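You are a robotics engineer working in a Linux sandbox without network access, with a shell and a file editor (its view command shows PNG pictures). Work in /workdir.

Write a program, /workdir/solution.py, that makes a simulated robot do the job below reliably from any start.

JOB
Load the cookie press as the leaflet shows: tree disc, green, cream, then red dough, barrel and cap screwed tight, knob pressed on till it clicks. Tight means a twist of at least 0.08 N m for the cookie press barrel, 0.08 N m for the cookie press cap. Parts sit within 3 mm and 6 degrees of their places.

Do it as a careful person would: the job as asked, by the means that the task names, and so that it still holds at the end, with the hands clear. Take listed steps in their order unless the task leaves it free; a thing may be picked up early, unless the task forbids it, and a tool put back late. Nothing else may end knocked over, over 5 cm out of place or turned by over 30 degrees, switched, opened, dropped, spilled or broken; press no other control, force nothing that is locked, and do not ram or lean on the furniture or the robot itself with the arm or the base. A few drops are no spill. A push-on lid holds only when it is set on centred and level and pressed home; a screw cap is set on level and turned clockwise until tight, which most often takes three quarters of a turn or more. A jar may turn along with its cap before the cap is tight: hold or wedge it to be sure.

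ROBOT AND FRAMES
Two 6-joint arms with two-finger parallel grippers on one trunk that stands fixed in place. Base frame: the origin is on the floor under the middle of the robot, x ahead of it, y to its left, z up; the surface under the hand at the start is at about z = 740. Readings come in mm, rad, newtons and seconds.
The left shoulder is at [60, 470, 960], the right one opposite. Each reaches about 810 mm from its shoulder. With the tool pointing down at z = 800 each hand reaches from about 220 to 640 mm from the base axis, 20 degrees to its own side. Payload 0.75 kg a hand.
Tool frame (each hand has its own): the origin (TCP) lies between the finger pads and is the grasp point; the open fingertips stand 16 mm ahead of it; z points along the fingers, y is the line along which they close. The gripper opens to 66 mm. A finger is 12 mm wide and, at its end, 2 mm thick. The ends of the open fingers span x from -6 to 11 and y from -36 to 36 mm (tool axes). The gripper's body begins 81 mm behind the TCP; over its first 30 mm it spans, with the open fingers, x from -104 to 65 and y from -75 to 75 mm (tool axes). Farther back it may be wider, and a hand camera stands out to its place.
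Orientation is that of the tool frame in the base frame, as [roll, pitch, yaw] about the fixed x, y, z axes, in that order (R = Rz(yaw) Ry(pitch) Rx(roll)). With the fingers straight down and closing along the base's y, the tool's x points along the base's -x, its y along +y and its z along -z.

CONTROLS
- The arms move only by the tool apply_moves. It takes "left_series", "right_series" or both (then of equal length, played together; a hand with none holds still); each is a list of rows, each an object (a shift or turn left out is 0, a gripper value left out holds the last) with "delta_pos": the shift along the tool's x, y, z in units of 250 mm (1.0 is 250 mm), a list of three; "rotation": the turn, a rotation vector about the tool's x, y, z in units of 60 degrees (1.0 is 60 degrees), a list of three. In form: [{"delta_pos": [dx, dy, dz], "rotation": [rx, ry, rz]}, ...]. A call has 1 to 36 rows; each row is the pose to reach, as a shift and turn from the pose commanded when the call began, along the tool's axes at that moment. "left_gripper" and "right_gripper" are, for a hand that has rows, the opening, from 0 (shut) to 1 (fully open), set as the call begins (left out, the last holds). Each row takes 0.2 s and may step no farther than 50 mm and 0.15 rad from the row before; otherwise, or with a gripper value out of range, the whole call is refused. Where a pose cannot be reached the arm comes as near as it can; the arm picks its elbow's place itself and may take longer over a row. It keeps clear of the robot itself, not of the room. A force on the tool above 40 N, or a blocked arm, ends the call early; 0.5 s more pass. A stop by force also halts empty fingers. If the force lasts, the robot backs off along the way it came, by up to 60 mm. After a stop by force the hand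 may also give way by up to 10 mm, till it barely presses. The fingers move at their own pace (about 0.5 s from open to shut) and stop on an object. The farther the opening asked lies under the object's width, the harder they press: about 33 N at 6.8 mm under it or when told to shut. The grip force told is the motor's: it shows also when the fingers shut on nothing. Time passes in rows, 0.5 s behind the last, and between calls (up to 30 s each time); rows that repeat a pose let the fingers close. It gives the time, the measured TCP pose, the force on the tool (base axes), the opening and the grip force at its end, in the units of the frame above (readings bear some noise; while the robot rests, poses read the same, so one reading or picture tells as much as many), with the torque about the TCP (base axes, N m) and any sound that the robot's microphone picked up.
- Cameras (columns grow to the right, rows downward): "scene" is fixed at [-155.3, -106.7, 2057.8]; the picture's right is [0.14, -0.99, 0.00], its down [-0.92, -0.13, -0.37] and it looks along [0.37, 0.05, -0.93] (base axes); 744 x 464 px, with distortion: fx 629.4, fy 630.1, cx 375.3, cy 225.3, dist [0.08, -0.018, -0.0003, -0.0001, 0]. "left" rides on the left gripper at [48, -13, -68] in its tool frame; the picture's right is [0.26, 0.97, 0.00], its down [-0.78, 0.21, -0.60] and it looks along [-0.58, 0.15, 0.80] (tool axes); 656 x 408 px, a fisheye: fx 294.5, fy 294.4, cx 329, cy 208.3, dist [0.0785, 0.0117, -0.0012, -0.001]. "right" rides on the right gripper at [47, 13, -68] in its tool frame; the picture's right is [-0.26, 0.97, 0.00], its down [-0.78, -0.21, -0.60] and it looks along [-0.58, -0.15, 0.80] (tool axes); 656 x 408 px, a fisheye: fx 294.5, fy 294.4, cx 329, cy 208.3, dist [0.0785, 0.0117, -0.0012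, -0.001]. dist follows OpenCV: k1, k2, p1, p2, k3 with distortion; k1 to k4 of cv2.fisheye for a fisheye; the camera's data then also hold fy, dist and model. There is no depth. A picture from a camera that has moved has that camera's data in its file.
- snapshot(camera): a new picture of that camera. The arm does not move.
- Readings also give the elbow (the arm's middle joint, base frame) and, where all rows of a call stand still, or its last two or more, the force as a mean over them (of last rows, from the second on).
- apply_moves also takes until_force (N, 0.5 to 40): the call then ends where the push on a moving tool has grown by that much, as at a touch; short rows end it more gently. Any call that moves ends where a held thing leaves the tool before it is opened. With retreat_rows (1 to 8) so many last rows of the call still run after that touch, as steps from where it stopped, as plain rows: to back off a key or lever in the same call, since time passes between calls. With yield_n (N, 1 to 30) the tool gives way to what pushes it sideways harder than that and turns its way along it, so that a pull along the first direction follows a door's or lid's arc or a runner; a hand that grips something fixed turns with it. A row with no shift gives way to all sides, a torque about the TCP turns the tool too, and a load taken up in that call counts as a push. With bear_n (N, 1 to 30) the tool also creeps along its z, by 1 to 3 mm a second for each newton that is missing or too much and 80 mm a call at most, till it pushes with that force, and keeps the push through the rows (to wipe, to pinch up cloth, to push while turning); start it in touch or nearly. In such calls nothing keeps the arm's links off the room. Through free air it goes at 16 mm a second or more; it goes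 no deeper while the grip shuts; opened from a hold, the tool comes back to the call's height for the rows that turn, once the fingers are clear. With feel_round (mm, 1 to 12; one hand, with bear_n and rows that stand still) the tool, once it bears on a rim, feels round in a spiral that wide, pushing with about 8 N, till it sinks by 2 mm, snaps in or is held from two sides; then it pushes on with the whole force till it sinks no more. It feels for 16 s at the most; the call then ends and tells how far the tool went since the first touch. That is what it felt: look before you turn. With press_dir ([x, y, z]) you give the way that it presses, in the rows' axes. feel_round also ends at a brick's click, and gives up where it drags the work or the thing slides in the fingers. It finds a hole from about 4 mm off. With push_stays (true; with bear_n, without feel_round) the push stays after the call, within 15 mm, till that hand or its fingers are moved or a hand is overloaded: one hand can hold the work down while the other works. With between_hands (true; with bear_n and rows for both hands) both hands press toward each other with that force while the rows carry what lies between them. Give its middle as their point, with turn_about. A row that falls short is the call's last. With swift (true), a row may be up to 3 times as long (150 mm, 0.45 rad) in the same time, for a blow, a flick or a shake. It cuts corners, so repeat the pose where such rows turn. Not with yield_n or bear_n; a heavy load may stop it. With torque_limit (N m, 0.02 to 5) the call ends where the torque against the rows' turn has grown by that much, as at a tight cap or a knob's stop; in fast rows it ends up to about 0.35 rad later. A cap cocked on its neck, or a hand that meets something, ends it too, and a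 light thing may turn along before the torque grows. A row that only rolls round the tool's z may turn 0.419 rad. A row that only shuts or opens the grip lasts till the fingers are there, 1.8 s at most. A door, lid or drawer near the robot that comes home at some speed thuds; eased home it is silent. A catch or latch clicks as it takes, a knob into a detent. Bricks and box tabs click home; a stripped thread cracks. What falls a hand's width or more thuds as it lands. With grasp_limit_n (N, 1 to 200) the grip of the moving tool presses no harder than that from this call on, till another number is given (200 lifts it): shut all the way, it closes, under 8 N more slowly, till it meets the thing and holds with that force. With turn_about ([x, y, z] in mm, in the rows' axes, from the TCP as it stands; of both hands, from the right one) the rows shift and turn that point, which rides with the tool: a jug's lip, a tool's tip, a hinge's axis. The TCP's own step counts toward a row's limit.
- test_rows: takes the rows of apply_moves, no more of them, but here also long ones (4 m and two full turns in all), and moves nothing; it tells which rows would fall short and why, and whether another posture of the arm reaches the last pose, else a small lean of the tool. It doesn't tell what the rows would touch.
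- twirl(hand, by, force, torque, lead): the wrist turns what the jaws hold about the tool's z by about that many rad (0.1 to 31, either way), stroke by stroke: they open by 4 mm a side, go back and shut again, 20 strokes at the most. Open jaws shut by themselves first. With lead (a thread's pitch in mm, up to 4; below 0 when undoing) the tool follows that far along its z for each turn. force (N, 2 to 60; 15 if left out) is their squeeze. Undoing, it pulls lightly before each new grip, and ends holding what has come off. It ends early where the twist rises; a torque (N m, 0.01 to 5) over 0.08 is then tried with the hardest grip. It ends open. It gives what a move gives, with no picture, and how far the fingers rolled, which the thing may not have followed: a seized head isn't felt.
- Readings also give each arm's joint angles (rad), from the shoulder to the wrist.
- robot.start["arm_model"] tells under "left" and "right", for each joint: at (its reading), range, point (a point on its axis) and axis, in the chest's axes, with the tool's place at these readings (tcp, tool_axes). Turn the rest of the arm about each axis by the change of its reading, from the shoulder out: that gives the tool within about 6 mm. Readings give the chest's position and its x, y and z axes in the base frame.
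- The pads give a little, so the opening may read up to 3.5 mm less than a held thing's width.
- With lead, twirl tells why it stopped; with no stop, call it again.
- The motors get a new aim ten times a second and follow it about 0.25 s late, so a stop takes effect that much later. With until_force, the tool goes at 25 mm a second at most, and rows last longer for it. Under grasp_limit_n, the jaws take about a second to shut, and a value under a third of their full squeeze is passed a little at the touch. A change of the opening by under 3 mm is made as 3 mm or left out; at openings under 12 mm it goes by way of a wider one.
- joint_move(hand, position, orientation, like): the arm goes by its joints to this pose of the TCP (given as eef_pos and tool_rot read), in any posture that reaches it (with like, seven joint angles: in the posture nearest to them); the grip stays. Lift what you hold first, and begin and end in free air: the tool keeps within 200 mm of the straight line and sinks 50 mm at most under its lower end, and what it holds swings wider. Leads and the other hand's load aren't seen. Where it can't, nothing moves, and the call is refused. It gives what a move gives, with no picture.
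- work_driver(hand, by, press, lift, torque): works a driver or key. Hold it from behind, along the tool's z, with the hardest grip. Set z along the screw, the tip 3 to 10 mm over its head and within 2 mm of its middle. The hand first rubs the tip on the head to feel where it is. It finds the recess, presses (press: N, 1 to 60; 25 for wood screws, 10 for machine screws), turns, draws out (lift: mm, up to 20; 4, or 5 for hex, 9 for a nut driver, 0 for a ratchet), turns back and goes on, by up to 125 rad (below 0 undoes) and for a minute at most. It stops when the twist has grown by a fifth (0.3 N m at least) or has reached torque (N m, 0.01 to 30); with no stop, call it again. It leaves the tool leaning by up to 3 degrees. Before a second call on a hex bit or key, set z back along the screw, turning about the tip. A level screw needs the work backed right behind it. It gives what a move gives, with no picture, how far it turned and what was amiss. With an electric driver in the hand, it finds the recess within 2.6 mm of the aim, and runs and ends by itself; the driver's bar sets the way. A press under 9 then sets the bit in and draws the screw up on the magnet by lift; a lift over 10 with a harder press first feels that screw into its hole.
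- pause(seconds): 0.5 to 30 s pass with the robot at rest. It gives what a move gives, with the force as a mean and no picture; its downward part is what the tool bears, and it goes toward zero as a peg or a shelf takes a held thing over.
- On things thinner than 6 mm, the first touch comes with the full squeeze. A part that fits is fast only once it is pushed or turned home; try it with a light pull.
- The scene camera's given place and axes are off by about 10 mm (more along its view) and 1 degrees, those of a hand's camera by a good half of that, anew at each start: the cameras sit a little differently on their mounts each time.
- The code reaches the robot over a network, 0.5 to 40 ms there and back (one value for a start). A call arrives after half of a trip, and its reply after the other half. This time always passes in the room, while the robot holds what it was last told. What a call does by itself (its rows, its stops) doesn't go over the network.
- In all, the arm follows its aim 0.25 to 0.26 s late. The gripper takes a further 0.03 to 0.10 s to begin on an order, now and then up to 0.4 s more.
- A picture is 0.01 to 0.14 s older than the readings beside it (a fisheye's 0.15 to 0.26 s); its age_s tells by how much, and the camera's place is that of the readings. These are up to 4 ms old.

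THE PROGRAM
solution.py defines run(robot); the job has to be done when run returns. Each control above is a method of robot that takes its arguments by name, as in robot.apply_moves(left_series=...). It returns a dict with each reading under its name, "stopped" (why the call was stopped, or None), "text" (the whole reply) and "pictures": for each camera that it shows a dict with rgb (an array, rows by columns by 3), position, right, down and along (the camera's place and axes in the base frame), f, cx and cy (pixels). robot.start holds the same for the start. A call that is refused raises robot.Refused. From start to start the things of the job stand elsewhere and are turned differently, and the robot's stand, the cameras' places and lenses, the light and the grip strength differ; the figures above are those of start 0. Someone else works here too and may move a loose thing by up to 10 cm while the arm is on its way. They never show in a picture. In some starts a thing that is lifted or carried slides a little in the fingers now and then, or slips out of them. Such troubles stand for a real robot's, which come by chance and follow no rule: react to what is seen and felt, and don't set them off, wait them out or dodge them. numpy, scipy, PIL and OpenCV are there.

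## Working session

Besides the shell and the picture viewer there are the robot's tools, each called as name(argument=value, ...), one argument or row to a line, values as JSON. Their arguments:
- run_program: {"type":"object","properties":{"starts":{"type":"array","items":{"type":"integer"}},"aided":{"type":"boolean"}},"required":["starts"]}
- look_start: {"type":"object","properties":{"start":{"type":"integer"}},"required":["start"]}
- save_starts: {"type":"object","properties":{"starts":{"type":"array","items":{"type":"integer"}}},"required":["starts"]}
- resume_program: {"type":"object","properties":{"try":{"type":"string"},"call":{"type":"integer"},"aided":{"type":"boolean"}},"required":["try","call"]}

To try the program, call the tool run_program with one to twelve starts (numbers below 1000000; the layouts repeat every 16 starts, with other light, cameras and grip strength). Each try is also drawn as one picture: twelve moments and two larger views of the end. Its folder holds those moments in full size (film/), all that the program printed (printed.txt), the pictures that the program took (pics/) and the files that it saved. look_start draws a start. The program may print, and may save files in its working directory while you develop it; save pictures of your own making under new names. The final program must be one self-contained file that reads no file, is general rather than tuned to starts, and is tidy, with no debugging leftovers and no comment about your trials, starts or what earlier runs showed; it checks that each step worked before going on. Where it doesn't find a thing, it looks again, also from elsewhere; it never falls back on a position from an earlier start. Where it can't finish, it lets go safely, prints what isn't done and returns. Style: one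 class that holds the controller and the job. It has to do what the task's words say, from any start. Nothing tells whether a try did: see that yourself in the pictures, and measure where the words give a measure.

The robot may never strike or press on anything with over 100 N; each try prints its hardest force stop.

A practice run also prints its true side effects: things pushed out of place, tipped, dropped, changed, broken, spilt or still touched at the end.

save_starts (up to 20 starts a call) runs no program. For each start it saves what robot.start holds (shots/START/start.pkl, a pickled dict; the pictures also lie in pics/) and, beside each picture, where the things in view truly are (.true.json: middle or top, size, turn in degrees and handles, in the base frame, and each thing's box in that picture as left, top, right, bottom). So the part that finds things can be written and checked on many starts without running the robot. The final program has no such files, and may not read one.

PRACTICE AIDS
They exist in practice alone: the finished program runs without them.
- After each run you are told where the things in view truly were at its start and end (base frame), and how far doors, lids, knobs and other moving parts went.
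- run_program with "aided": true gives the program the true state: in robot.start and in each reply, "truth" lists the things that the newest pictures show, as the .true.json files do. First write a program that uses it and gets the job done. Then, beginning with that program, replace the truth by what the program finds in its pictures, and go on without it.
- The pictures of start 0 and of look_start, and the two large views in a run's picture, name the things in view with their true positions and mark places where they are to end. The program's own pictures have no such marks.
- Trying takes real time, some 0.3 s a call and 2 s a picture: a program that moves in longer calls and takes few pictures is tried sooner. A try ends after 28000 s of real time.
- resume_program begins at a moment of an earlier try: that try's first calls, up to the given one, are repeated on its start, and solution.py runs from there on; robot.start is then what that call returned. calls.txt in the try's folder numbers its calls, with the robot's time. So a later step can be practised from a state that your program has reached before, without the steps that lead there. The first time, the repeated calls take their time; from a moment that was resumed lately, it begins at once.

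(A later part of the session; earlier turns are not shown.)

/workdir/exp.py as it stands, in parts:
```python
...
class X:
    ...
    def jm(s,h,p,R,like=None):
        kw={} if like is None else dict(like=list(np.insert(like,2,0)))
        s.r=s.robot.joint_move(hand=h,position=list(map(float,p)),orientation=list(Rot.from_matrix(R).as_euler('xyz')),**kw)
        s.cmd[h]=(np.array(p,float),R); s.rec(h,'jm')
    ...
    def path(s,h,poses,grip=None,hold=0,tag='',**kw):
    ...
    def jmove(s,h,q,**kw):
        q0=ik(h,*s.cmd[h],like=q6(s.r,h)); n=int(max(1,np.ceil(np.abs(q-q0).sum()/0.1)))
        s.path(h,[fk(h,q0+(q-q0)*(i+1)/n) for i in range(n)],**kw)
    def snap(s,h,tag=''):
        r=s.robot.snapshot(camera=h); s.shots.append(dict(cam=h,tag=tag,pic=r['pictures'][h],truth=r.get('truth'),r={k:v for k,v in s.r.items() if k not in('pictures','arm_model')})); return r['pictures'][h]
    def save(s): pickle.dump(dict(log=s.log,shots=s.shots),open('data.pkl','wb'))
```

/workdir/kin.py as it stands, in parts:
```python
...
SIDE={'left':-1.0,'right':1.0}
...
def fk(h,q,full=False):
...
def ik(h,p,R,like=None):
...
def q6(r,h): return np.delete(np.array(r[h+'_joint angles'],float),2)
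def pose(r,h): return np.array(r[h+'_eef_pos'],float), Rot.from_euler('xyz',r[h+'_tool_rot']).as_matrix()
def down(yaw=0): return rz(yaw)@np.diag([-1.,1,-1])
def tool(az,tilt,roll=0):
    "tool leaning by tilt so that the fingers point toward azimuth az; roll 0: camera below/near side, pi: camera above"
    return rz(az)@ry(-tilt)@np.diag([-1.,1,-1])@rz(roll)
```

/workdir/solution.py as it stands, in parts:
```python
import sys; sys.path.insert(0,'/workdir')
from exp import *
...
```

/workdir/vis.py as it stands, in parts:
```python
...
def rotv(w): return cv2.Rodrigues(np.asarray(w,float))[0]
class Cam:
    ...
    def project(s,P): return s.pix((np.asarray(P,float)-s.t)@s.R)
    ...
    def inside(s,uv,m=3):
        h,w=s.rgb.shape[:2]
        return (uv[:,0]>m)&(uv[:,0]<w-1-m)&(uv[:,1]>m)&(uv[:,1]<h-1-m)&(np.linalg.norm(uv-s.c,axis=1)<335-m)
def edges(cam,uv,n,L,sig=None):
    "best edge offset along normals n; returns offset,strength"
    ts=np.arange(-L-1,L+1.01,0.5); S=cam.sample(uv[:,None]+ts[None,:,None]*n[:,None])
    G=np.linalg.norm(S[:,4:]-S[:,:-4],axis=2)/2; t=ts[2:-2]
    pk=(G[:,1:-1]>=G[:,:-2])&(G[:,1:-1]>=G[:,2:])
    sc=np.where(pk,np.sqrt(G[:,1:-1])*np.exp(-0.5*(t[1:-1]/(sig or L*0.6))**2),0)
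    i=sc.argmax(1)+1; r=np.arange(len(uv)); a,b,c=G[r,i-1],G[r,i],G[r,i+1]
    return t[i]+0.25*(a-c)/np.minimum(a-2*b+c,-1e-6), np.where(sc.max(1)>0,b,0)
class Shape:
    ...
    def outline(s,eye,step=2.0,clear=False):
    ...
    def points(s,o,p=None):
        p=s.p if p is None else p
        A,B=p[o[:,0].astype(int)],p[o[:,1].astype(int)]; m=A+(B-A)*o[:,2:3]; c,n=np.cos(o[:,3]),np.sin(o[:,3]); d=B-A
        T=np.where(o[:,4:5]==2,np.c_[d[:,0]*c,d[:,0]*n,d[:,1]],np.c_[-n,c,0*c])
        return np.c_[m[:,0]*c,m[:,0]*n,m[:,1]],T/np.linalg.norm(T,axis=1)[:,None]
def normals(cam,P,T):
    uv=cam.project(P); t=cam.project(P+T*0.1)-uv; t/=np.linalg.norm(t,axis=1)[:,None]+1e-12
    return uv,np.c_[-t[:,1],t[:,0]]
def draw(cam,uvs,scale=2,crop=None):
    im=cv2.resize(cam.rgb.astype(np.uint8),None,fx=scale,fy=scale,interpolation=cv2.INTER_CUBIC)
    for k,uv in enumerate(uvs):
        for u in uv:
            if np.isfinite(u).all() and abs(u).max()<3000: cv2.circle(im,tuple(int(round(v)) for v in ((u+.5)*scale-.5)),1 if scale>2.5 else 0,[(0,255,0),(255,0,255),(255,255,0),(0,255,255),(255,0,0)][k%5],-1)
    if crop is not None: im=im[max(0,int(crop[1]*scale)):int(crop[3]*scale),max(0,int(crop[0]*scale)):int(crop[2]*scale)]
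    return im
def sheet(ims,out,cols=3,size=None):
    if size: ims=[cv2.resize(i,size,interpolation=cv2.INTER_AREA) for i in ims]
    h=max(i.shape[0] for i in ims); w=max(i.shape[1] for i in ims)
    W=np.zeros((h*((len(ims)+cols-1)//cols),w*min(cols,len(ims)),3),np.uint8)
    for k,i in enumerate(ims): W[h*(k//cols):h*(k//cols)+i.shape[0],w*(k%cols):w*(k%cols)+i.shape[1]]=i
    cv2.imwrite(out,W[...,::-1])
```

```bash
cd /workdir; cat > /tmp/ba.py <<'E'
import sys; sys.path.insert(0,'/workdir')
import pickle,json; from kin import *; from shapes import *
np.set_printoptions(precision=2,suppress=True,linewidth=200)
V,OB=pickle.load(open('views.pkl','rb'))
def prof(n,v):
    if n=='foot': R,r,zf,z2,ri,zl,rh,rc,H=v; return [(rh,0),(R,0),(R,zf),(r,z2),(r,H),(rc,H),(ri,H-2),(ri,zl),(rh,zl)]
    if n=='cap': R,z,rb,rh,H=v; return [(23.5,0),(R,0),(R,z),(rb,z),(rb,H),(rh,H),(rh,15),(23.5,15)]
    if n=='dough': R,c,H=v; return [(0,0),(R-c,0),(R,c),(R,H-c),(R-c,H),(0,H)]
    if n=='disc': R,H=v; return [(0,0),(R,0),(R,H),(0,H)]
    if n=='knob': rn,z1,R,z2,z3,r4,z4,r5,z5=v; return [(0,0),(rn,0),(rn,z1),(17,z1),(R,z2),(R,z3),(r4,z4),(r5,z5),(0,z5)]
    if n=='plunger': R,z,r,z2,rt,H=v; return [(0,0),(R,0),(R,z),(r,z),(r,z2),(rt,H),(0,H)]
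S0=dict(foot=[34,26.5,3,10,23.5,10,18,25,28],cap=[27.5,18,11,6.5,26],dough=[18.2,1.5,28],disc=[23,3],knob=[13,15,20,18,25,18.5,28,15,29],plunger=[19.2,10,6,98,4.5,100])
SG=dict(foot=[.3,2,2,3,2,3,2,2,.3],cap=[.3,2,2,2,.3],dough=[.3,1,.3],disc=[.3,.3],knob=[2,2,.3,2,2,2,1,2,.3],plunger=[.3,2,1,2,2,.3])
names=list(S0); idx={};x0=[];sg=[]
def add(k,v,s): idx[k]=slice(len(x0),len(x0)+len(v)); x0.extend(v); sg.extend(np.broadcast_to(s,len(v)))
for n in names: add(n,S0[n],SG[n])
for k,(n,p) in enumerate(OB): add(k,p,[.3,.3,.1])
MODE=sys.argv[1] if len(sys.argv)>1 else ''
for h in SIDE:
    add(h+'mount',[0]*6,[1.5,1,1.5,.01,.01,.01]); add(h+'off',[0]*6,.05); add(h+'base',[0]*6,[3,3,3,.01,.01,.01] if 'b' in MODE else 1e-6); add(h+'sag',[0]*3,.02 if 's' in MODE else 1e-6); add(h+'tool',[0]*5,[3,3,3,.03,.03] if 't' in MODE else 1e-6); add(h+'f',[0],.01 if 'f' in MODE else 1e-6)
ng=len(x0)
for i,v in enumerate(V): add(('v',i),[0]*6,[.005,.005,.005,.005,.005,.005])
x0=np.array(x0,float); sg=np.array(sg,float); x=x0.copy()
def campose(x,i):
    v=V[i];h=v['h']; q=v['q']; p,R,J=fk(h,q,True); S=np.array([60,-470*SIDE[h],960.])
    lev=np.array([np.hypot(*(p-S)[:2])/400,np.sin(q[1]+q[2])+0.4*np.hypot(*R[:2,2]),J[2,4]/200]); s=x[idx[h+'sag']]*lev
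    q=q+x[idx[h+'off']]+x[idx[('v',i)]]+[0,s[0],s[1],0,s[2],0]; p,R=fk(h,q); b=x[idx[h+'base']]; B=rotv(b[3:]); p=S+B@(p-S)+b[:3]; R=B@R
    t=x[idx[h+'tool']]; p=p+R@t[:3]; R=R@rotv([t[3],t[4],0])
    m=x[idx[h+'mount']]; return R@rotv(m[3:])@v['Rc'],p+R@(v['tc']+m[:3])
def setc(x,i): c=V[i]['c']; c.R,c.t=campose(x,i); c.f=np.array([294.5,294.4])*(1+x[idx[V[i]['h']+'f']]); return c
for it,L in enumerate([3,3,3,2,2,2]):
    for n in names: SH[n]=Shape(prof(n,x[idx[n]]),SH[n].crease)
    H=np.diag(1/sg**2); gr=(x-x0)/sg**2; tot=[]
    for i,v in enumerate(V):
        c=v['c'] if it==0 or (it==1 and False) else setc(x,i); G=[]
        if it==0 and v['med']>0.6: continue
        for k,(n,_) in enumerate(OB):
            pos=x[idx[k]]
            if (c.R.T@(pos-c.t))[2]<20: continue
            o=SH[n].outline(c.t-pos,step=3); P,T=SH[n].points(o); uv,nn=normals(c,P+pos,T); ok=c.inside(uv); ok[ok]=~v['m'][uv[ok,1].astype(int),uv[ok,0].astype(int)]
            if ok.sum()<8: continue
            of,st=edges(c,uv[ok],nn[ok],L); G.append((k,n,o[ok],uv[ok]+nn[ok]*of[:,None],nn[ok],st>4))
        def f(x):
            c=setc(x,i); return np.concatenate([((c.project(SH[n].points(o,np.array(prof(n,x[idx[n]])))[0]+x[idx[k]])-m)*nn).sum(1)*w for k,n,o,m,nn,w in G])
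        r=f(x); cols=np.concatenate([np.arange(len(x))[idx[k]] for k in set([g[0] for g in G]+[g[1] for g in G])|{('v',i)}|{v['h']+a for a in('mount','off','base','sag','tool','f')}])
        J=np.array([(f(x+np.eye(len(x))[j]*1e-5)-r)/1e-5 for j in cols]).T; W=np.ones(len(r)) if it==0 else 1/(1+(r/.6)**2)
        H[np.ix_(cols,cols)]+=J.T@(J*W[:,None]); gr[cols]+=J.T@(W*r); tot.append(np.median(abs(r)))
    x-=np.linalg.solve(H,gr); print(it,np.mean(tot),np.max(tot))
for k in idx:
    if isinstance(k,str): print(k,x[idx[k]]*(1000 if k[-3:] in('off','sag') or k[-1]=='f' else np.array([1,1,1,1000,1000,1000])[:len(x[idx[k]])] if k[-4:] in('base','tool','ount') else 1))
for h in SIDE:
    A=np.array([x[idx[('v',i)]] for i,v in enumerate(V) if v['h']==h])*1000; print(h,'slack',A.std(0)); 
    if 'v' in MODE: print(np.c_[A,[v['q'] for v in V if v['h']==h]][::2])
for i in range(len(V)): setc(x,i)
pickle.dump((V,OB,x,idx,SH),open('ba.pkl','wb'))
E
(python3 /tmp/ba.py x > /tmp/o1 &  python3 /tmp/ba.py bstf > /tmp/o2; wait); cat /tmp/o1 /tmp/o2
```

```text
0 8.563788174083294 14.893024912900259
1 0.5265143450546846 1.2425882070763576
2 0.35851065091971096 1.05804979984776
3 0.2515828791801372 0.528760816886324
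4 0.22881688815466678 0.4160715043440294
5 0.21829245871554312 0.39366929977401854
foot [34.22 27.06 -0.08 13.11 23.94  9.7  17.25 24.18 27.47]
cap [26.92 16.44 11.01  6.34 26.39]
dough [18.51  1.68 27.59]
disc [22.62  1.28]
knob [14.39 12.58 19.69 16.16 22.25 17.51 25.65 10.12 28.67]
plunger [19.2  11.72  5.71 97.79  4.47 99.86]
leftmount [ 0.01  0.3   3.69  1.77 -7.24 -5.41]
leftoff [  4.34 -21.25  27.01  10.56 -40.34  47.65]
leftbase [-0.  0. -0.  0. -0. -0.]
leftsag [ 0.  0. -0.]
lefttool [ 0.  0.  0.  0. -0.]
leftf [0.]
rightmount [-0.53  0.24 -0.63 -0.65 -4.61  0.19]
rightoff [ 25.75  12.07  -6.97 -71.85  -1.61  50.08]
rightbase [ 0.  0.  0. -0.  0.  0.]
rightsag [-0. -0.  0.]
righttool [-0.  0. -0.  0. -0.]
rightf [0.]
left slack [3.7  4.47 2.71 3.1  3.09 3.9 ]
right slack [3.92 3.63 2.68 4.22 3.17 4.01]
0 8.563788174083294 14.893024912900259
1 0.5680709903049683 1.1242429949091877
2 0.3494374237903128 1.0033649424820155
3 0.2506246562562409 0.4667351469291854
4 0.22659943878960512 0.44053119793057655
5 0.21767363933174957 0.414115056391002
foot [34.25 27.07 -0.62 12.69 24.    9.2  17.23 24.21 26.96]
cap [26.93 16.44 10.99  6.34 26.33]
dough [18.5   1.66 27.57]
disc [22.65  1.06]
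knob [14.43 12.52 19.7  16.08 22.36 17.33 25.66  9.73 28.64]
plunger [19.21 11.77  5.71 97.91  4.46 99.86]
leftmount [ 0.02  0.09  0.36 -0.5   0.09 -2.24]
leftoff [ -4.78  -4.25   1.92  12.77 -33.93  40.62]
leftbase [-6.6   1.19 -3.13 -3.44 -6.53  0.19]
leftsag [3.65 3.26 1.62]
lefttool [ 0.07  0.85  1.44  1.82 -7.85]
leftf [0.53]
rightmount [-0.16  0.02  0.21 -0.33 -0.14  1.97]
rightoff [ 27.51   0.83  -1.57 -78.39  -2.51  53.76]
rightbase [ 1.54  1.29  2.18 -1.38  9.73  1.1 ]
rightsag [-2.93  4.6  12.04]
righttool [-0.63  0.13  0.83  1.25 -3.8 ]
rightf [-0.6]
left slack [1.83 1.94 1.7  2.84 1.23 2.39]
right slack [4.05 4.09 2.8  4.4  2.93 3.42]
```

```bash
cd /workdir; cat > /tmp/sl.py <<'E'
import sys; sys.path.insert(0,'/workdir')
import pickle,json; from kin import *; from shapes import *
np.set_printoptions(precision=1,suppress=True,linewidth=200,formatter={'float':lambda v:'%5.1f'%v})
V,OB,x,idx,SH=pickle.load(open('ba.pkl','rb'))
prev={}
for i,v in enumerate(V):
    h=v['h']; d=v['q']-prev.get(h,v['q']); prev[h]=v['q']
    if h=='right' or i%2==0: print(h[0],v['n'],x[idx[('v',i)]]*1000,''.join('+' if a>0.03 else '-' if a<-.03 else '0' for a in d),v['q'])
ims=[]
for i,k in ((56,'foot'),(57,'knob'),(58,'disc'),(60,'cap'),(61,'plunger'),(62,'dough'),(57,'foot'),(58,'knob')):
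    c=V[i]['c']; ks=[j for j,(n,_) in enumerate(OB) if n==k]; j=min(ks,key=lambda j:np.linalg.norm(x[idx[j]]-c.t)); pos=x[idx[j]]
    uv=c.project(SH[k].points(SH[k].outline(c.t-pos))[0]+pos); m=(uv.max(0)+uv.min(0))/2; r=(uv.max(0)-uv.min(0)).max()/2+8
    ims.append(draw(c,[uv],5,(m[0]-r,m[1]-r,m[0]+r,m[1]+r)))
sheet(ims,'/tmp/a.png',4,(400,400))
E
python3 /tmp/sl.py
```

```text
Traceback (most recent call last):
  File "/tmp/sl.py", line 4, in <module>
    V,OB,x,idx,SH=pickle.load(open('ba.pkl','rb'))
                  ~~~~~~~~~~~^^^^^^^^^^^^^^^^^^^^^
_pickle.UnpicklingError: invalid load key, '\x00'.
```

View /tmp/a.png

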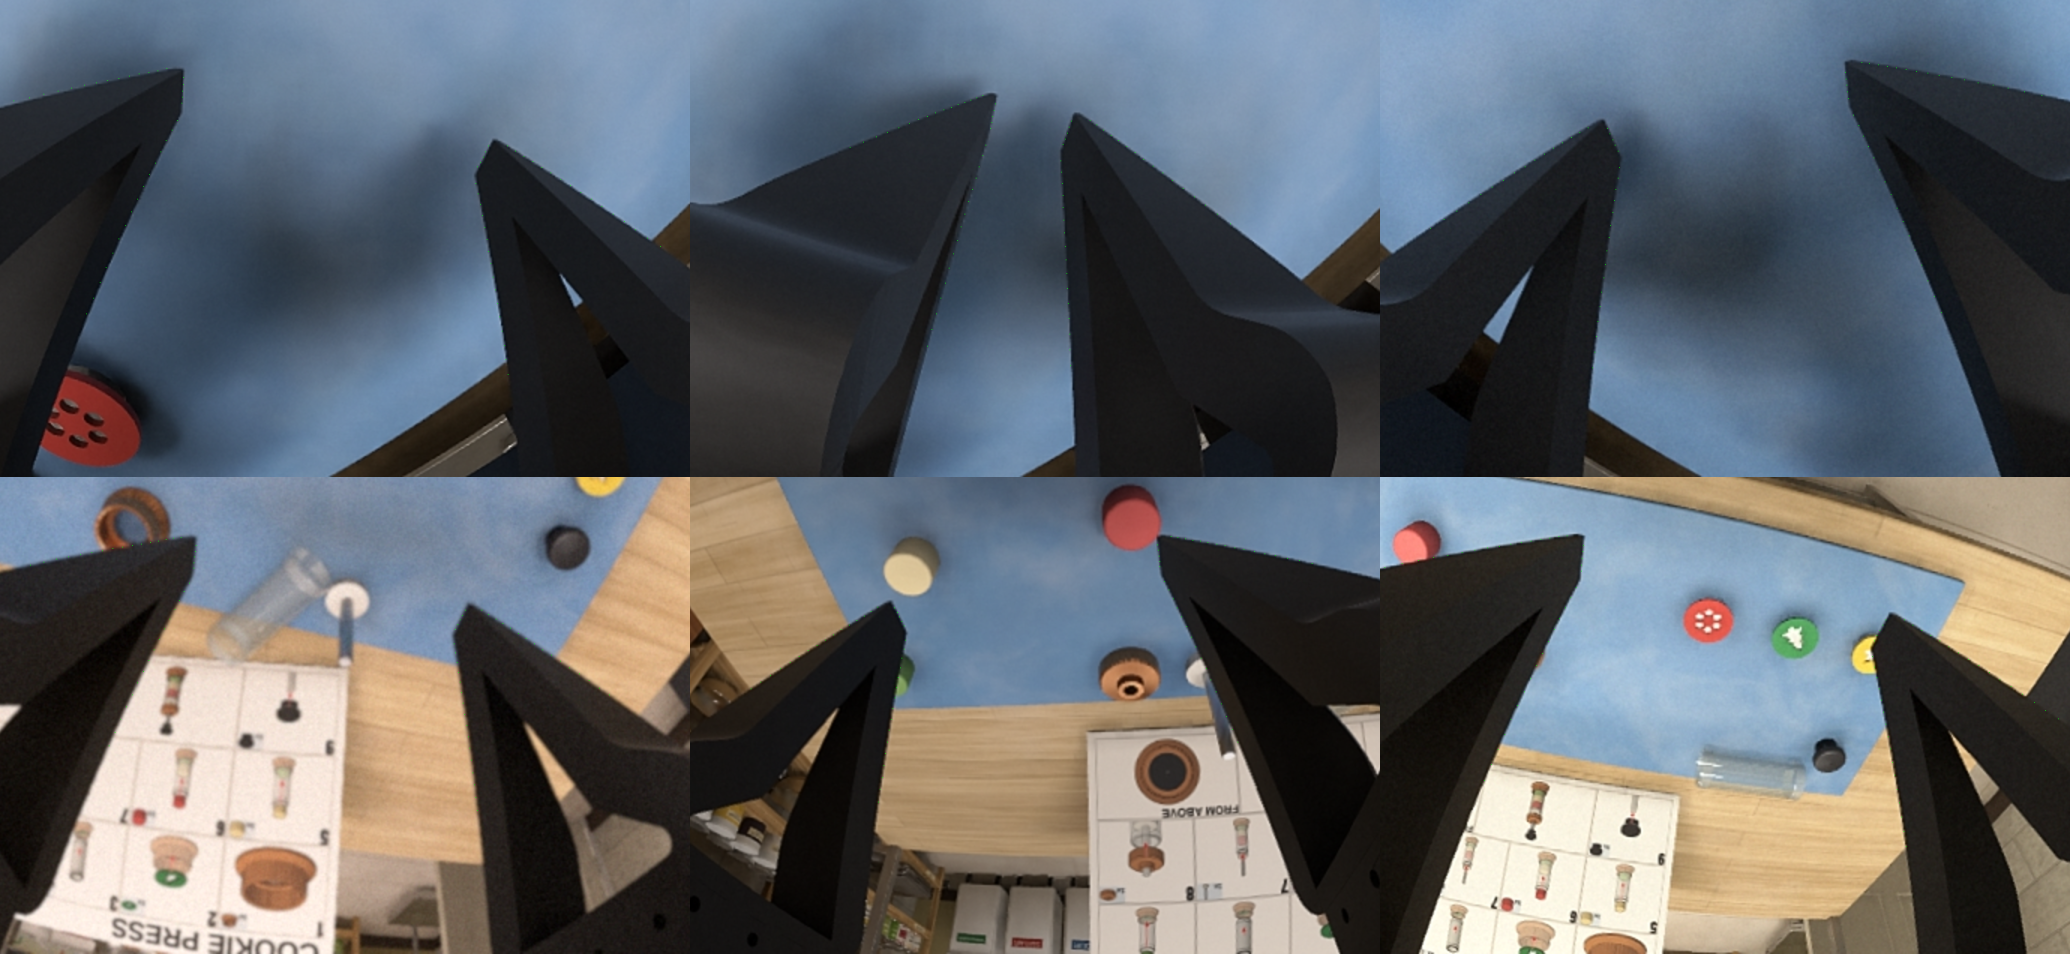

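```bash
cd /workdir; rm /tmp/a.png; python3 /tmp/ba.py s | tail -13 | grep -E "mount|off|sag|slack"; python3 /tmp/sl.py
```

```text
leftoff [  4.36 -39.44  19.5   10.54 -40.94  47.21]
leftsag [17.37  7.81 -6.55]
rightmount [-0.44  0.3  -0.73 -0.54 -4.49 -0.01]
rightoff [ 25.89  17.44  -2.34 -72.15  -0.58  50.72]
rightsag [-5.24 -4.44 10.06]
left slack [3.74 3.84 2.39 3.02 2.82 4.04]
right slack [3.99 3.77 2.76 4.19 3.09 4.09]
l 8 [ -2.0   0.2   1.2  -0.3   0.4  -1.6] 000000 [  0.4  -0.1   2.1  -0.1   0.9  -2.5]
l 4 [ -1.1  -1.8   2.1  -0.7   1.9   0.3] -+-+++ [  0.7   0.2   1.6  -0.0   1.3   1.4]
l 4 [  3.1  -1.6  -2.4   2.4   1.4   3.7] +-+-+- [  1.0  -0.2   2.1  -0.2   0.9  -2.9]
l 9 [ -0.3  -1.2  -0.7  -0.9  -1.9   1.4] -+-+-- [  0.7   0.1   1.8  -0.2   0.9  -2.7]
l 7 [ -3.6  -1.6   2.9   1.9  -2.0  -3.3] --++++ [  0.5  -0.1   2.0  -0.0   1.2  -1.8]
l 3 [  3.6   2.1  -2.6   3.2   0.6   2.3] ++0--- [  1.2   0.1   2.0  -0.3   0.8  -2.9]
l 5 [  0.7   2.5   0.7  -2.1  -1.8   1.6] ++--+- [  0.8   0.2   1.9  -0.1   0.9  -2.5]
l 4 [ -2.2  -0.6   3.8   1.8  -4.9   1.3] -+-0++ [  0.8   0.4   1.6  -0.0   1.1   1.1]
l 7 [  4.5   3.1  -3.3  -2.7   1.9   4.9] +-+--+ [  0.9  -0.1   2.0  -0.1   1.1  -1.5]
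l 5 [ -4.7  -9.0   0.6  -1.0   5.5  -4.4] --++-- [  0.3  -0.6   2.5   0.0   0.9  -2.3]
l 6 [  4.7   2.8  -3.2  -2.1   1.4   8.6] +-0-+- [  1.2   0.2   1.8  -0.2   1.1   0.6]
l 4 [  1.5  -0.2  -4.9   3.2   0.6   4.3] ++---- [  1.2   0.1   1.9  -0.4   0.9  -2.7]
l 5 [ -2.9   1.7   3.0   3.0  -0.5   2.0] ++-+++ [  1.0   0.9   0.3  -0.0   1.9   2.8]
l 7 [  0.2   0.4  -0.4  -0.9  -0.5   0.1] -0-++- [  0.9   0.3   1.5  -0.0   1.4  -0.6]
r 6 [  2.4   0.1  -2.6  -3.4   2.3   4.0] 000000 [  0.5   0.5   1.5   0.0   1.2  -2.9]
r 6 [  1.0  -0.2   1.9   2.7  -0.6  -0.5] 0-+00+ [  0.6  -0.4   2.3  -0.0   1.2  -0.3]
r 5 [ -0.5   0.9   1.6   2.9   0.3  -3.3] ++-0++ [  1.1   0.3   1.5  -0.0   1.3   1.6]
r 5 [-11.1  -7.7   2.6  10.1  -0.9  -9.4] -+-0-- [  0.7   0.5   1.4   0.0   1.2  -1.9]
r 6 [ -7.3   1.8   5.6   6.0  -9.3  -3.3] 0-+--+ [  0.7  -0.0   2.3  -0.1   0.4  -1.7]
r 5 [ -7.1  -7.7   4.9   7.9  -3.6  -8.8] -+--+- [  0.6   0.2   1.9  -0.1   0.8  -1.7]
r 5 [  2.6  -0.2  -0.6  -0.2   0.4   0.3] ++-+++ [  0.8   0.5   1.2  -0.0   1.5   2.8]
r 6 [  6.6  -0.3  -1.2  -3.7  -1.3   7.8] --++-- [  0.2   0.1   2.0   0.2   0.9  -2.8]
r 4 [  2.9   3.3  -3.1  -2.7   2.1   3.2] ++--++ [  0.7   0.2   1.8   0.0   1.0  -2.0]
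r 6 [ -0.2   5.0  -2.3   1.5   0.5  -1.5] +-++-+ [  0.9   0.1   2.1   0.2   0.4   0.8]
r 7 [ -8.9 -11.2   6.6   5.9  -6.9  -4.9] +---+- [  1.1   0.1   2.0  -0.6   0.8  -2.3]
r 9 [ -2.0   4.3  -2.7  -4.6   2.9   3.2] --++-+ [  0.9  -0.3   2.5  -0.3   0.7  -0.3]
r 4 [  1.6  -1.4  -0.3   3.7  -0.3   2.3] -+-+++ [  0.6  -0.1   2.0   0.0   1.2   2.1]
r 8 [  0.4  -1.1  -0.3   5.1  -5.7  -3.1] ++++-- [  0.7   0.0   2.2   0.1   0.6  -1.4]
r 7 [ -0.7   2.7  -2.4  -2.3   3.3   3.3] +-+-++ [  0.9  -0.1   2.2  -0.2   0.8  -0.6]
r 7 [ -1.7   1.4  -0.3   1.7   1.5  -2.6] ++-+++ [  1.1   0.3   1.5  -0.0   1.3   0.9]
r 3 [  0.4  -0.0  -0.1   1.1   1.0  -0.9] -0++-+ [  0.8   0.3   1.7   0.0   1.0   1.9]
r 6 [  1.4   3.3  -1.6  -4.1   1.2   1.2] -0-0+- [  0.7   0.3   1.6   0.1   1.0  -1.4]
r 4 [ -0.6   2.0   2.2  -0.8  -0.2  -3.0] ++--++ [  1.0   0.8   1.0  -0.2   1.3   2.2]
r 6 [  3.2   1.0  -2.0  -6.3   3.7   4.4] --++-+ [  0.7   0.2   1.7   0.1   0.8   2.7]
r 5 [  4.7  -2.4   1.7   0.2  -2.5   1.2] -0++++ [  0.3   0.2   1.8   0.2   1.0   2.8]
r 9 [  3.7   2.1  -3.6  -4.4   3.9   2.5] ++--+- [  0.7   0.4   1.4  -0.1   1.3  -2.6]
r 10 [  4.7  -1.2  -0.5  -5.2  -2.6   8.4] --++-+ [  0.2  -0.2   2.4   0.2   0.8  -1.4]
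r 5 [ -1.9   1.5   2.4  -0.7   2.2  -1.9] ++--++ [  1.0   0.3   1.7  -0.1   1.0   0.8]
r 8 [  0.7   3.5  -1.4  -4.0   2.8   1.1] --++-- [  0.6  -0.2   2.3   0.1   0.7  -1.3]
r 4 [  3.7  -1.4   1.8   2.6   0.4  -0.4] --++++ [  0.2  -0.3   2.3   0.4   0.9   0.2]
r 8 [  3.7   1.6  -3.1  -0.9   3.9   2.8] ++--+- [  0.4   0.0   1.8   0.0   1.3  -1.9]
r 6 [  1.7   4.3  -5.2  -6.8   2.4   3.9] ++++-+ [  0.7   0.2   1.9   0.2   0.7  -1.7]
l 5 [  1.4   2.2  -0.3   3.4  -3.3  -2.9] ++++-+ [  0.8   0.5   2.0   0.1  -0.3   3.1]
l 4 [  8.9   5.1   1.3 -10.6  -0.9 -10.8] +-+-++ [  0.8   0.0   2.7   0.1  -0.1   3.1]
r 4 [ -0.5  -6.0   3.0  -2.2  -0.8  -1.4] -0++-+ [  0.4   0.2   2.6   0.3  -0.5   3.0]
r 4 [ -2.0  -2.5   0.9  -2.1   1.3  -5.8] ++---+ [  0.5   0.4   2.3   0.1  -0.5   3.1]
r 4 [ -0.7   4.4  -2.0   2.4  -1.4   1.7] +00++- [  0.8   0.4   2.3   2.9   0.4   0.1]
```

View /tmp/a.png

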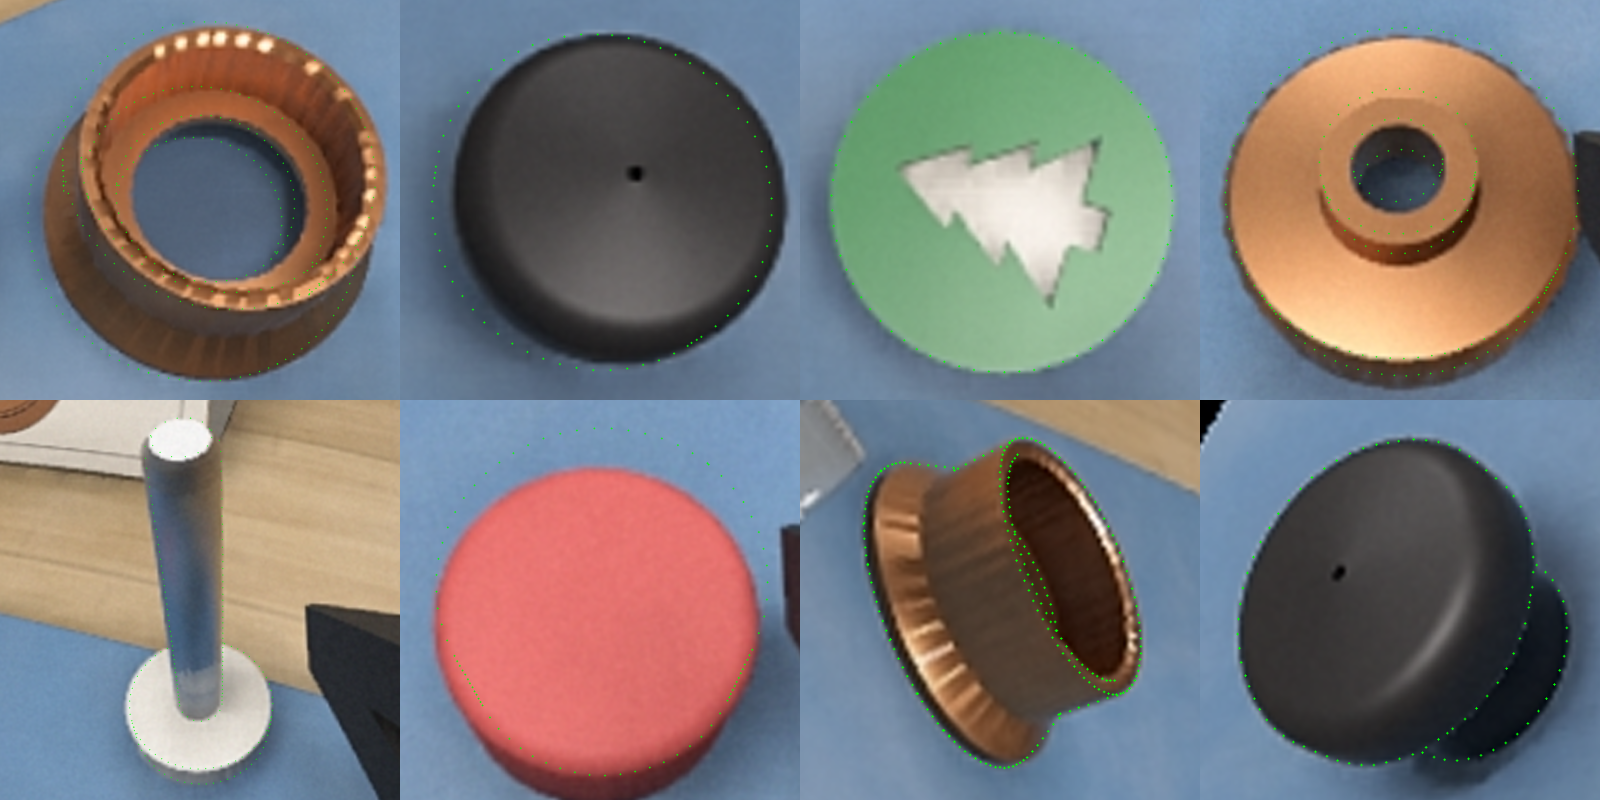

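```bash
cd /workdir; cat > solution.py <<'E'
import sys; sys.path.insert(0,'/workdir')
from exp import *
def run(robot):
    x=X(robot)
    try:
        h='right'
        x.jm(h,[380,-130,900],down(0.5))
        q0=ik(h,*x.cmd[h]); u=np.array([1,1,-1,1,1,1.])
        x.jmove(h,q0+0.05*u,tag='pre')
        for i in range(1,16): x.jmove(h,q0+(0.05+0.001*i)*u,tag='up')
        for i in range(1,16): x.jmove(h,q0+(0.065-0.003*i)*u,tag='dn')
        amp=np.array([.006,.022,.014,.008,.008,.008])
        rng=np.random.default_rng(0)
        for k in range(6):
            q=q0+rng.uniform(-.03,.03,6)
            x.path(h,[fk(h,q+amp*a*(-1)**(i//2)) for i,a in enumerate(np.repeat(np.linspace(1.3,0.1,7),2))]+[fk(h,q)],tag='dith')
        for k in range(6):
            q=q0+rng.uniform(-.01,.01,6)
            x.path(h,[fk(h,q-u*0.05*a) for a in (1,1,.7,.4,.2,.1,0)],tag='appr')
        for k in range(3): x.path(h,[x.cmd[h]],tag='stay')
    finally: x.save()
E
cat > /tmp/an.py <<'E'
import sys,glob; sys.path.insert(0,'/workdir')
import pickle; from kin import *
np.set_printoptions(precision=1,suppress=True,linewidth=200,floatmode='fixed',formatter={'float':lambda v:'%5.1f'%v})
D=pickle.load(open(sys.argv[1]+'/data.pkl','rb'))
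prev=None
for h,tag,cmd,r in D['log']:
    q=q6(r,h); qc=ik(h,*cmd,like=q); p,R=pose(r,h)
    if prev is None: prev=q;pp=p
    print('%-4s'%tag,'dq',(q-prev)*1000,'e',(q-qc)*1000,'dp',p-pp,'ep',p-cmd[0]); prev=q;pp=p
E
```

```text
(no output)
```

run_program(
  starts=[3],
)

```text
start 3: the program ran to its end; ended at 60 s after 47 calls; force stops 0; side effects: none; picture: runs/006_start3/film.png
truly, at the start (base frame, mm): cookie press foot middle [359.0, 119.0, 764.0], turned 10.0 degrees; tree disc middle [385.0, 345.0, 761.0], turned -50.0 degrees; chilled green dough middle [550.0, -268.0, 764.0], turned -81.0 degrees; chilled cream dough middle [439.0, -207.0, 764.0], turned 99.0 degrees; chilled red dough middle [419.0, -46.0, 764.0], turned -64.0 degrees; cookie press plunger middle [573.0, 20.0, 800.0], turned -17.0 degrees; cookie press barrel middle [599.0, 142.0, 772.0], turned -145.0 degrees; cookie press cap middle [575.0, -50.0, 763.0], turned -91.0 degrees; cookie press knob middle [556.0, 465.0, 764.0], turned 106.0 degrees; star disc middle [385.0, 430.0, 761.0], turned -50.0 degrees; flower disc middle [385.0, 260.0, 761.0], turned -50.0 degrees; blue work board middle [455.0, 100.0, 750.0], turned -90.0 degrees; cookie press leaflet middle [772.0, 113.0, 873.0], turned -90.0 degrees
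truly, at the end (base frame, mm): cookie press foot middle [359.0, 119.0, 764.0], turned 10.0 degrees; tree disc middle [385.0, 345.0, 761.0], turned -50.0 degrees; chilled green dough middle [550.0, -268.0, 764.0], turned -81.0 degrees; chilled cream dough middle [439.0, -207.0, 764.0], turned 99.0 degrees; chilled red dough middle [419.0, -46.0, 764.0], turned -64.0 degrees; cookie press plunger middle [573.0, 20.0, 800.0], turned -17.0 degrees; cookie press barrel middle [599.0, 142.0, 772.0], turned -145.0 degrees; cookie press cap middle [575.0, -50.0, 763.0], turned -91.0 degrees; cookie press knob middle [556.0, 465.0, 764.0], turned 106.0 degrees; star disc middle [385.0, 430.0, 761.0], turned -50.0 degrees; flower disc middle [385.0, 260.0, 761.0], turned -50.0 degrees; blue work board middle [455.0, 100.0, 750.0], turned -90.0 degrees; cookie press leaflet middle [772.0, 113.0, 873.0], turned -90.0 degrees
```

```bash
cd /workdir; python3 /tmp/an.py $(ls -d runs/* | tail -1)
```

```text
jm   dq [  0.0   0.0   0.0   0.0   0.0   0.0] e [ -0.7   4.0  -0.1   3.0   4.5   2.3] dp [  0.0   0.0   0.0] ep [ -1.4  -0.7  -2.3]
pre  dq [ 49.0  54.0 -39.0  42.0  44.0  45.0] e [ -1.7   8.0  10.9  -5.0  -1.5  -2.7] dp [-23.3  20.6 -13.2] ep [ -1.4  -3.4  -6.4]
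up   dq [  2.0   0.0  -1.0   0.0   0.0   2.0] e [ -0.7   7.0  10.9  -6.0  -2.5  -1.7] dp [  0.0   0.1   0.0] ep [ -0.9  -3.7  -6.2]
up   dq [  0.0   0.0   0.0   0.0   0.0   2.0] e [ -1.7   6.0  11.9  -7.0  -3.5  -0.7] dp [ -0.4   0.4   0.0] ep [ -0.8  -3.8  -6.1]
up   dq [  1.0   0.0   0.0   0.0   0.0   0.0] e [ -1.7   5.0  12.9  -8.0  -4.5  -1.7] dp [ -0.3   0.5  -0.1] ep [ -0.6  -3.7  -6.0]
up   dq [  0.0   0.0   0.0   9.0   0.0   0.0] e [ -2.7   4.0  13.9   0.0  -5.5  -2.7] dp [ -1.7   1.2   0.0] ep [ -1.8  -3.0  -5.8]
up   dq [  2.0   0.0   0.0   0.0   0.0   0.0] e [ -1.7   3.0  14.9  -1.0  -6.5  -3.7] dp [ -0.1   0.1  -0.1] ep [ -1.4  -3.3  -5.7]
up   dq [  0.0   2.0   0.0   0.0   0.0   0.0] e [ -2.7   4.0  15.9  -2.0  -7.5  -4.7] dp [  0.0   0.1   0.0] ep [ -0.9  -3.7  -5.5]
up   dq [  0.0   0.0  -2.0   2.0   0.0   0.0] e [ -3.7   3.0  14.9  -1.0  -8.5  -5.7] dp [ -0.2   0.4   0.1] ep [ -0.6  -3.7  -5.3]
up   dq [  2.0   0.0   0.0   0.0   0.0   0.0] e [ -2.7   2.0  15.9  -2.0  -9.5  -6.7] dp [ -0.5   0.5  -0.1] ep [ -0.6  -3.7  -5.2]
up   dq [  2.0   7.0  -5.0   3.0   9.0   8.0] e [ -1.7   8.0  11.9   0.0  -1.5   0.3] dp [ -1.1   0.7  -1.5] ep [ -1.3  -3.4  -6.5]
up   dq [  0.0   0.0  -2.0   0.0   0.0   0.0] e [ -2.7   7.0  10.9  -1.0  -2.5  -0.7] dp [  0.1   0.1   0.1] ep [ -0.7  -3.8  -6.2]
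up   dq [  1.0   0.0   0.0   0.0   0.0   4.0] e [ -2.7   6.0  11.9  -2.0  -3.5   2.3] dp [ -1.0   0.9  -0.1] ep [ -1.2  -3.3  -6.2]
up   dq [  0.0   0.0   0.0   0.0   0.0   0.0] e [ -3.7   5.0  12.9  -3.0  -4.5   1.3] dp [  0.0   0.1  -0.1] ep [ -0.7  -3.7  -6.1]
up   dq [  2.0   0.0   0.0   0.0   0.0   0.0] e [ -2.7   4.0  13.9  -4.0  -5.5   0.3] dp [ -0.4   0.4   0.0] ep [ -0.6  -3.7  -5.9]
up   dq [  0.0   0.0   0.0   0.0   0.0   1.0] e [ -3.7   3.0  14.9  -5.0  -6.5   0.3] dp [ -0.4   0.3   0.0] ep [ -0.5  -3.8  -5.7]
up   dq [  2.0   5.0  -4.0   4.0   7.0   0.0] e [ -2.7   7.0  11.9  -2.0  -0.5  -0.7] dp [ -1.0  -0.1  -1.1] ep [ -1.0  -4.4  -6.7]
dn   dq [  0.0   2.0  -5.0   0.0   3.0   0.0] e [  0.3  12.0   3.9   1.0   5.5   2.3] dp [  0.6   0.8   0.6] ep [ -1.9  -2.3  -6.6]
dn   dq [ -2.0   0.0   0.0   0.0  -3.0   0.0] e [  1.3  15.0   0.9   4.0   5.5   5.3] dp [  0.6   0.4  -0.1] ep [ -2.8  -0.5  -7.2]
dn   dq [ -3.0   0.0   0.0  -2.0  -2.0 -12.0] e [  1.3  18.0  -2.1   5.0   6.5  -3.7] dp [  2.0  -1.5  -0.3] ep [ -2.2  -0.7  -8.0]
dn   dq [ -2.0   0.0   2.0   0.0  -2.0  -1.0] e [  2.3  21.0  -3.1   8.0   7.5  -1.7] dp [  0.6  -0.7  -0.4] ep [ -3.1  -0.0  -9.0]
dn   dq [ -2.0   0.0   3.0  -9.0  -5.0  -2.0] e [  3.3  24.0  -3.1   2.0   5.5  -0.7] dp [  1.3  -1.4  -1.1] ep [ -3.3  -0.1 -10.6]
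dn   dq [ -3.0   0.0   2.0   0.0   0.0  -2.0] e [  3.3  27.0  -4.1   5.0   8.5   0.3] dp [  1.4  -1.5  -0.4] ep [ -3.3  -0.2 -11.5]
dn   dq [ -4.0   0.0  11.0  -3.0 -12.0  -3.0] e [  2.3  30.0   3.9   5.0  -0.5   0.3] dp [  1.1  -2.2  -2.8] ep [ -3.7  -1.1 -14.9]
dn   dq [ -5.0   0.0   1.0   0.0   0.0  -4.0] e [  0.3  33.0   1.9   8.0   2.5  -0.7] dp [  1.9  -1.7  -0.2] ep [ -3.2  -1.4 -15.6]
dn   dq [ -4.0   0.0   0.0  -4.0   0.0  -2.0] e [ -0.7  36.0  -1.1   7.0   5.5   0.3] dp [  1.8  -1.7  -0.1] ep [ -2.8  -1.7 -16.3]
dn   dq [ -1.0  -4.0   6.0  -8.0  -5.0   0.0] e [  1.3  35.0   1.9   2.0   3.5   3.3] dp [  1.5  -1.9   0.0] ep [ -2.8  -2.3 -16.8]
dn   dq [ -2.0   0.0   0.0  -2.0  -2.0   0.0] e [  2.3  38.0  -1.1   3.0   4.5   6.3] dp [  0.6  -0.8  -0.1] ep [ -3.6  -1.7 -17.4]
dn   dq [ -7.0  -3.0   3.0   0.0  -2.0 -15.0] e [ -1.7  38.0  -1.1   6.0   5.5  -5.7] dp [  2.5  -1.8   0.8] ep [ -2.5  -2.1 -17.2]
dn   dq [  0.0  -2.0   0.0  -9.0  -2.0   0.0] e [  1.3  39.0  -4.1   0.0   6.5  -2.7] dp [  1.5  -1.1   0.5] ep [ -2.4  -1.8 -17.2]
dn   dq [ -2.0  -2.0   0.0   0.0   0.0   0.0] e [  2.3  40.0  -7.1   3.0   9.5   0.3] dp [  0.7  -0.6   0.8] ep [ -3.1  -1.0 -17.0]
dn   dq [ -3.0  -3.0   5.0   0.0  -5.0  -6.0] e [  2.3  40.0  -5.1   6.0   7.5  -2.7] dp [  1.2  -1.2   0.0] ep [ -3.3  -0.8 -17.5]
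dith dq [-16.0 -47.0   6.0 -54.0 -12.0   7.0] e [ -1.9  26.8   8.5   1.0  -3.3  -0.5] dp [ 15.4  -9.1  20.9] ep [ -1.7  -3.1 -14.7]
dith dq [ -2.0  17.0  33.0  56.0   0.0 -57.0] e [ -2.1  16.2  11.3   1.9  -3.5  -2.9] dp [-14.7  -1.1 -17.4] ep [ -2.2  -2.9 -10.7]
dith dq [ 14.0 -38.0   7.0 -45.0   9.0  29.0] e [ -3.1  20.0   7.1   2.5   2.7  -6.2] dp [  0.7  -2.3  15.9] ep [ -1.7  -3.0 -10.9]
dith dq [-33.0  26.0 -42.0  -6.0 -13.0  11.0] e [ -2.7  22.6   7.2  -0.5   1.2  -1.5] dp [ 20.9  -1.6  -0.6] ep [ -1.9  -3.4 -12.7]
dith dq [ 18.0  -4.0  63.0  54.0  -1.0   0.0] e [ -3.6  21.0  12.1   2.1  -0.7  -1.7] dp [-25.7  -1.2 -15.0] ep [ -2.0  -4.5 -12.5]
dith dq [  7.0   2.0 -56.0 -17.0 -11.0 -19.0] e [ -1.0  22.7   7.8   0.7  -2.0  -0.3] dp [ 12.9  14.2  14.5] ep [ -1.7  -2.6 -12.3]
appr dq [-14.0  -2.0  37.0 -17.0   0.0   0.0] e [ -3.4   6.2  14.2  -0.2  -2.0  -8.1] dp [ -0.3 -14.9  -9.5] ep [ -1.3  -4.3  -6.4]
appr dq [  1.0 -12.0  -9.0   8.0  -7.0   5.0] e [ -4.6   5.3  16.1  -2.8  -2.1  -9.2] dp [  1.6   5.3   7.5] ep [ -1.2  -5.0  -7.0]
appr dq [-10.0   7.0  10.0  -8.0   7.0  -7.0] e [ -4.4   2.4  18.2   2.2  -8.1  -4.9] dp [  0.8  -8.1  -5.6] ep [ -1.8  -4.1  -5.8]
appr dq [  7.0 -12.0  -7.0   6.0 -12.0  -2.0] e [ -2.4   4.0  17.9  -2.9  -7.1  -6.7] dp [  0.5   6.2   6.9] ep [ -1.8  -4.9  -7.2]
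appr dq [  2.0   4.0 -12.0  -3.0   5.0  18.0] e [ -1.8   7.0  13.1  -1.6  -3.5  -1.1] dp [  1.9   2.6   2.2] ep [ -1.3  -3.5  -6.6]
appr dq [ -4.0  15.0   2.0 -14.0   9.0   5.0] e [ -1.7   7.2   9.6  -6.1  -1.1  -1.2] dp [  0.0  -5.1  -8.0] ep [ -1.3  -3.3  -6.0]
stay dq [  2.0   0.0   0.0   0.0   2.0   0.0] e [  0.3   7.2   9.6  -6.1   0.9  -1.2] dp [  0.0   0.1   0.0] ep [ -1.3  -3.2  -6.0]
stay dq [  0.0   0.0   0.0   0.0   0.0   0.0] e [  0.3   7.2   9.6  -6.1   0.9  -1.2] dp [  0.1   0.1   0.0] ep [ -1.2  -3.1  -6.0]
stay dq [  0.0   2.0   0.0   0.0   0.0   0.0] e [  0.3   9.2   9.6  -6.1   0.9  -1.2] dp [  0.0   0.1   0.1] ep [ -1.2  -3.0  -5.9]
```

```bash
cd /workdir; cat > /tmp/c.py <<'E'
import sys; sys.path.insert(0,'/workdir')
import pickle,json; from kin import *; from shapes import *
np.set_printoptions(precision=2,suppress=True,linewidth=200)
def ray(s,uv):
    p=pickle.load(open(f'shots/{s}/start.pkl','rb'))['pictures']['scene']
    m=cv2.undistortPoints(np.array([[uv]],float),np.array([[p['f'],0,p['cx']],[0,p['fy'],p['cy']],[0,0,1]]),np.array(p['dist'],float))[0,0]
    d=m[0]*p['right']+m[1]*p['down']+p['along']; return p['position'],d/np.linalg.norm(d)
for obs in ([(0,(44,259)),(14,(47,204)),(15,(164,201)),(2,(108,147))],[(0,(657,340)),(8,(625,174)),(14,(589,414)),(9,(668,2))]):
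    A=np.zeros((3,3));b=np.zeros(3)
    for s,uv in obs: o,d=ray(s,uv); M=np.eye(3)-np.outer(d,d); A+=M;b+=M@o
    print(np.linalg.solve(A,b))
E
python3 /tmp/c.py
cat > solution.py <<'E'
import sys; sys.path.insert(0,'/workdir')
from exp import *
def run(robot):
    x=X(robot)
    try:
        for h in SIDE: x.jm(h,[260,-SIDE[h]*480,1040],down(0))
        for h in SIDE:
            s=SIDE[h]
            for px,py,pz,az,tilt,roll in [(290,380,1040,0,0,0),(420,330,1020,0,0.2,0),(400,130,1000,0.5,0.2,-0.5),(270,80,1030,0,0,0),(330,100,1000,0.8,0.35,-0.8+1.5),(420,250,1000,0.5,0.4,2.6),(400,300,1000,0.3,0.1,-1.8)]:
                R=tool(s*az,tilt,-s*roll); p=np.array([px,-s*py,pz]); q=ik(h,p,R); print(h,q)
                try: x.jm(h,p,R,like=q)
                except robot.Refused as e: print(e); continue
                x.r=robot.pause(seconds=0.5); x.snap(h,'survey')
            x.jm(h,[260,-s*480,1040],down(0))
    finally: x.save()
E
```

```text
[184.29 648.6  766.72]
[ 170.1  -614.64  840.94]
```

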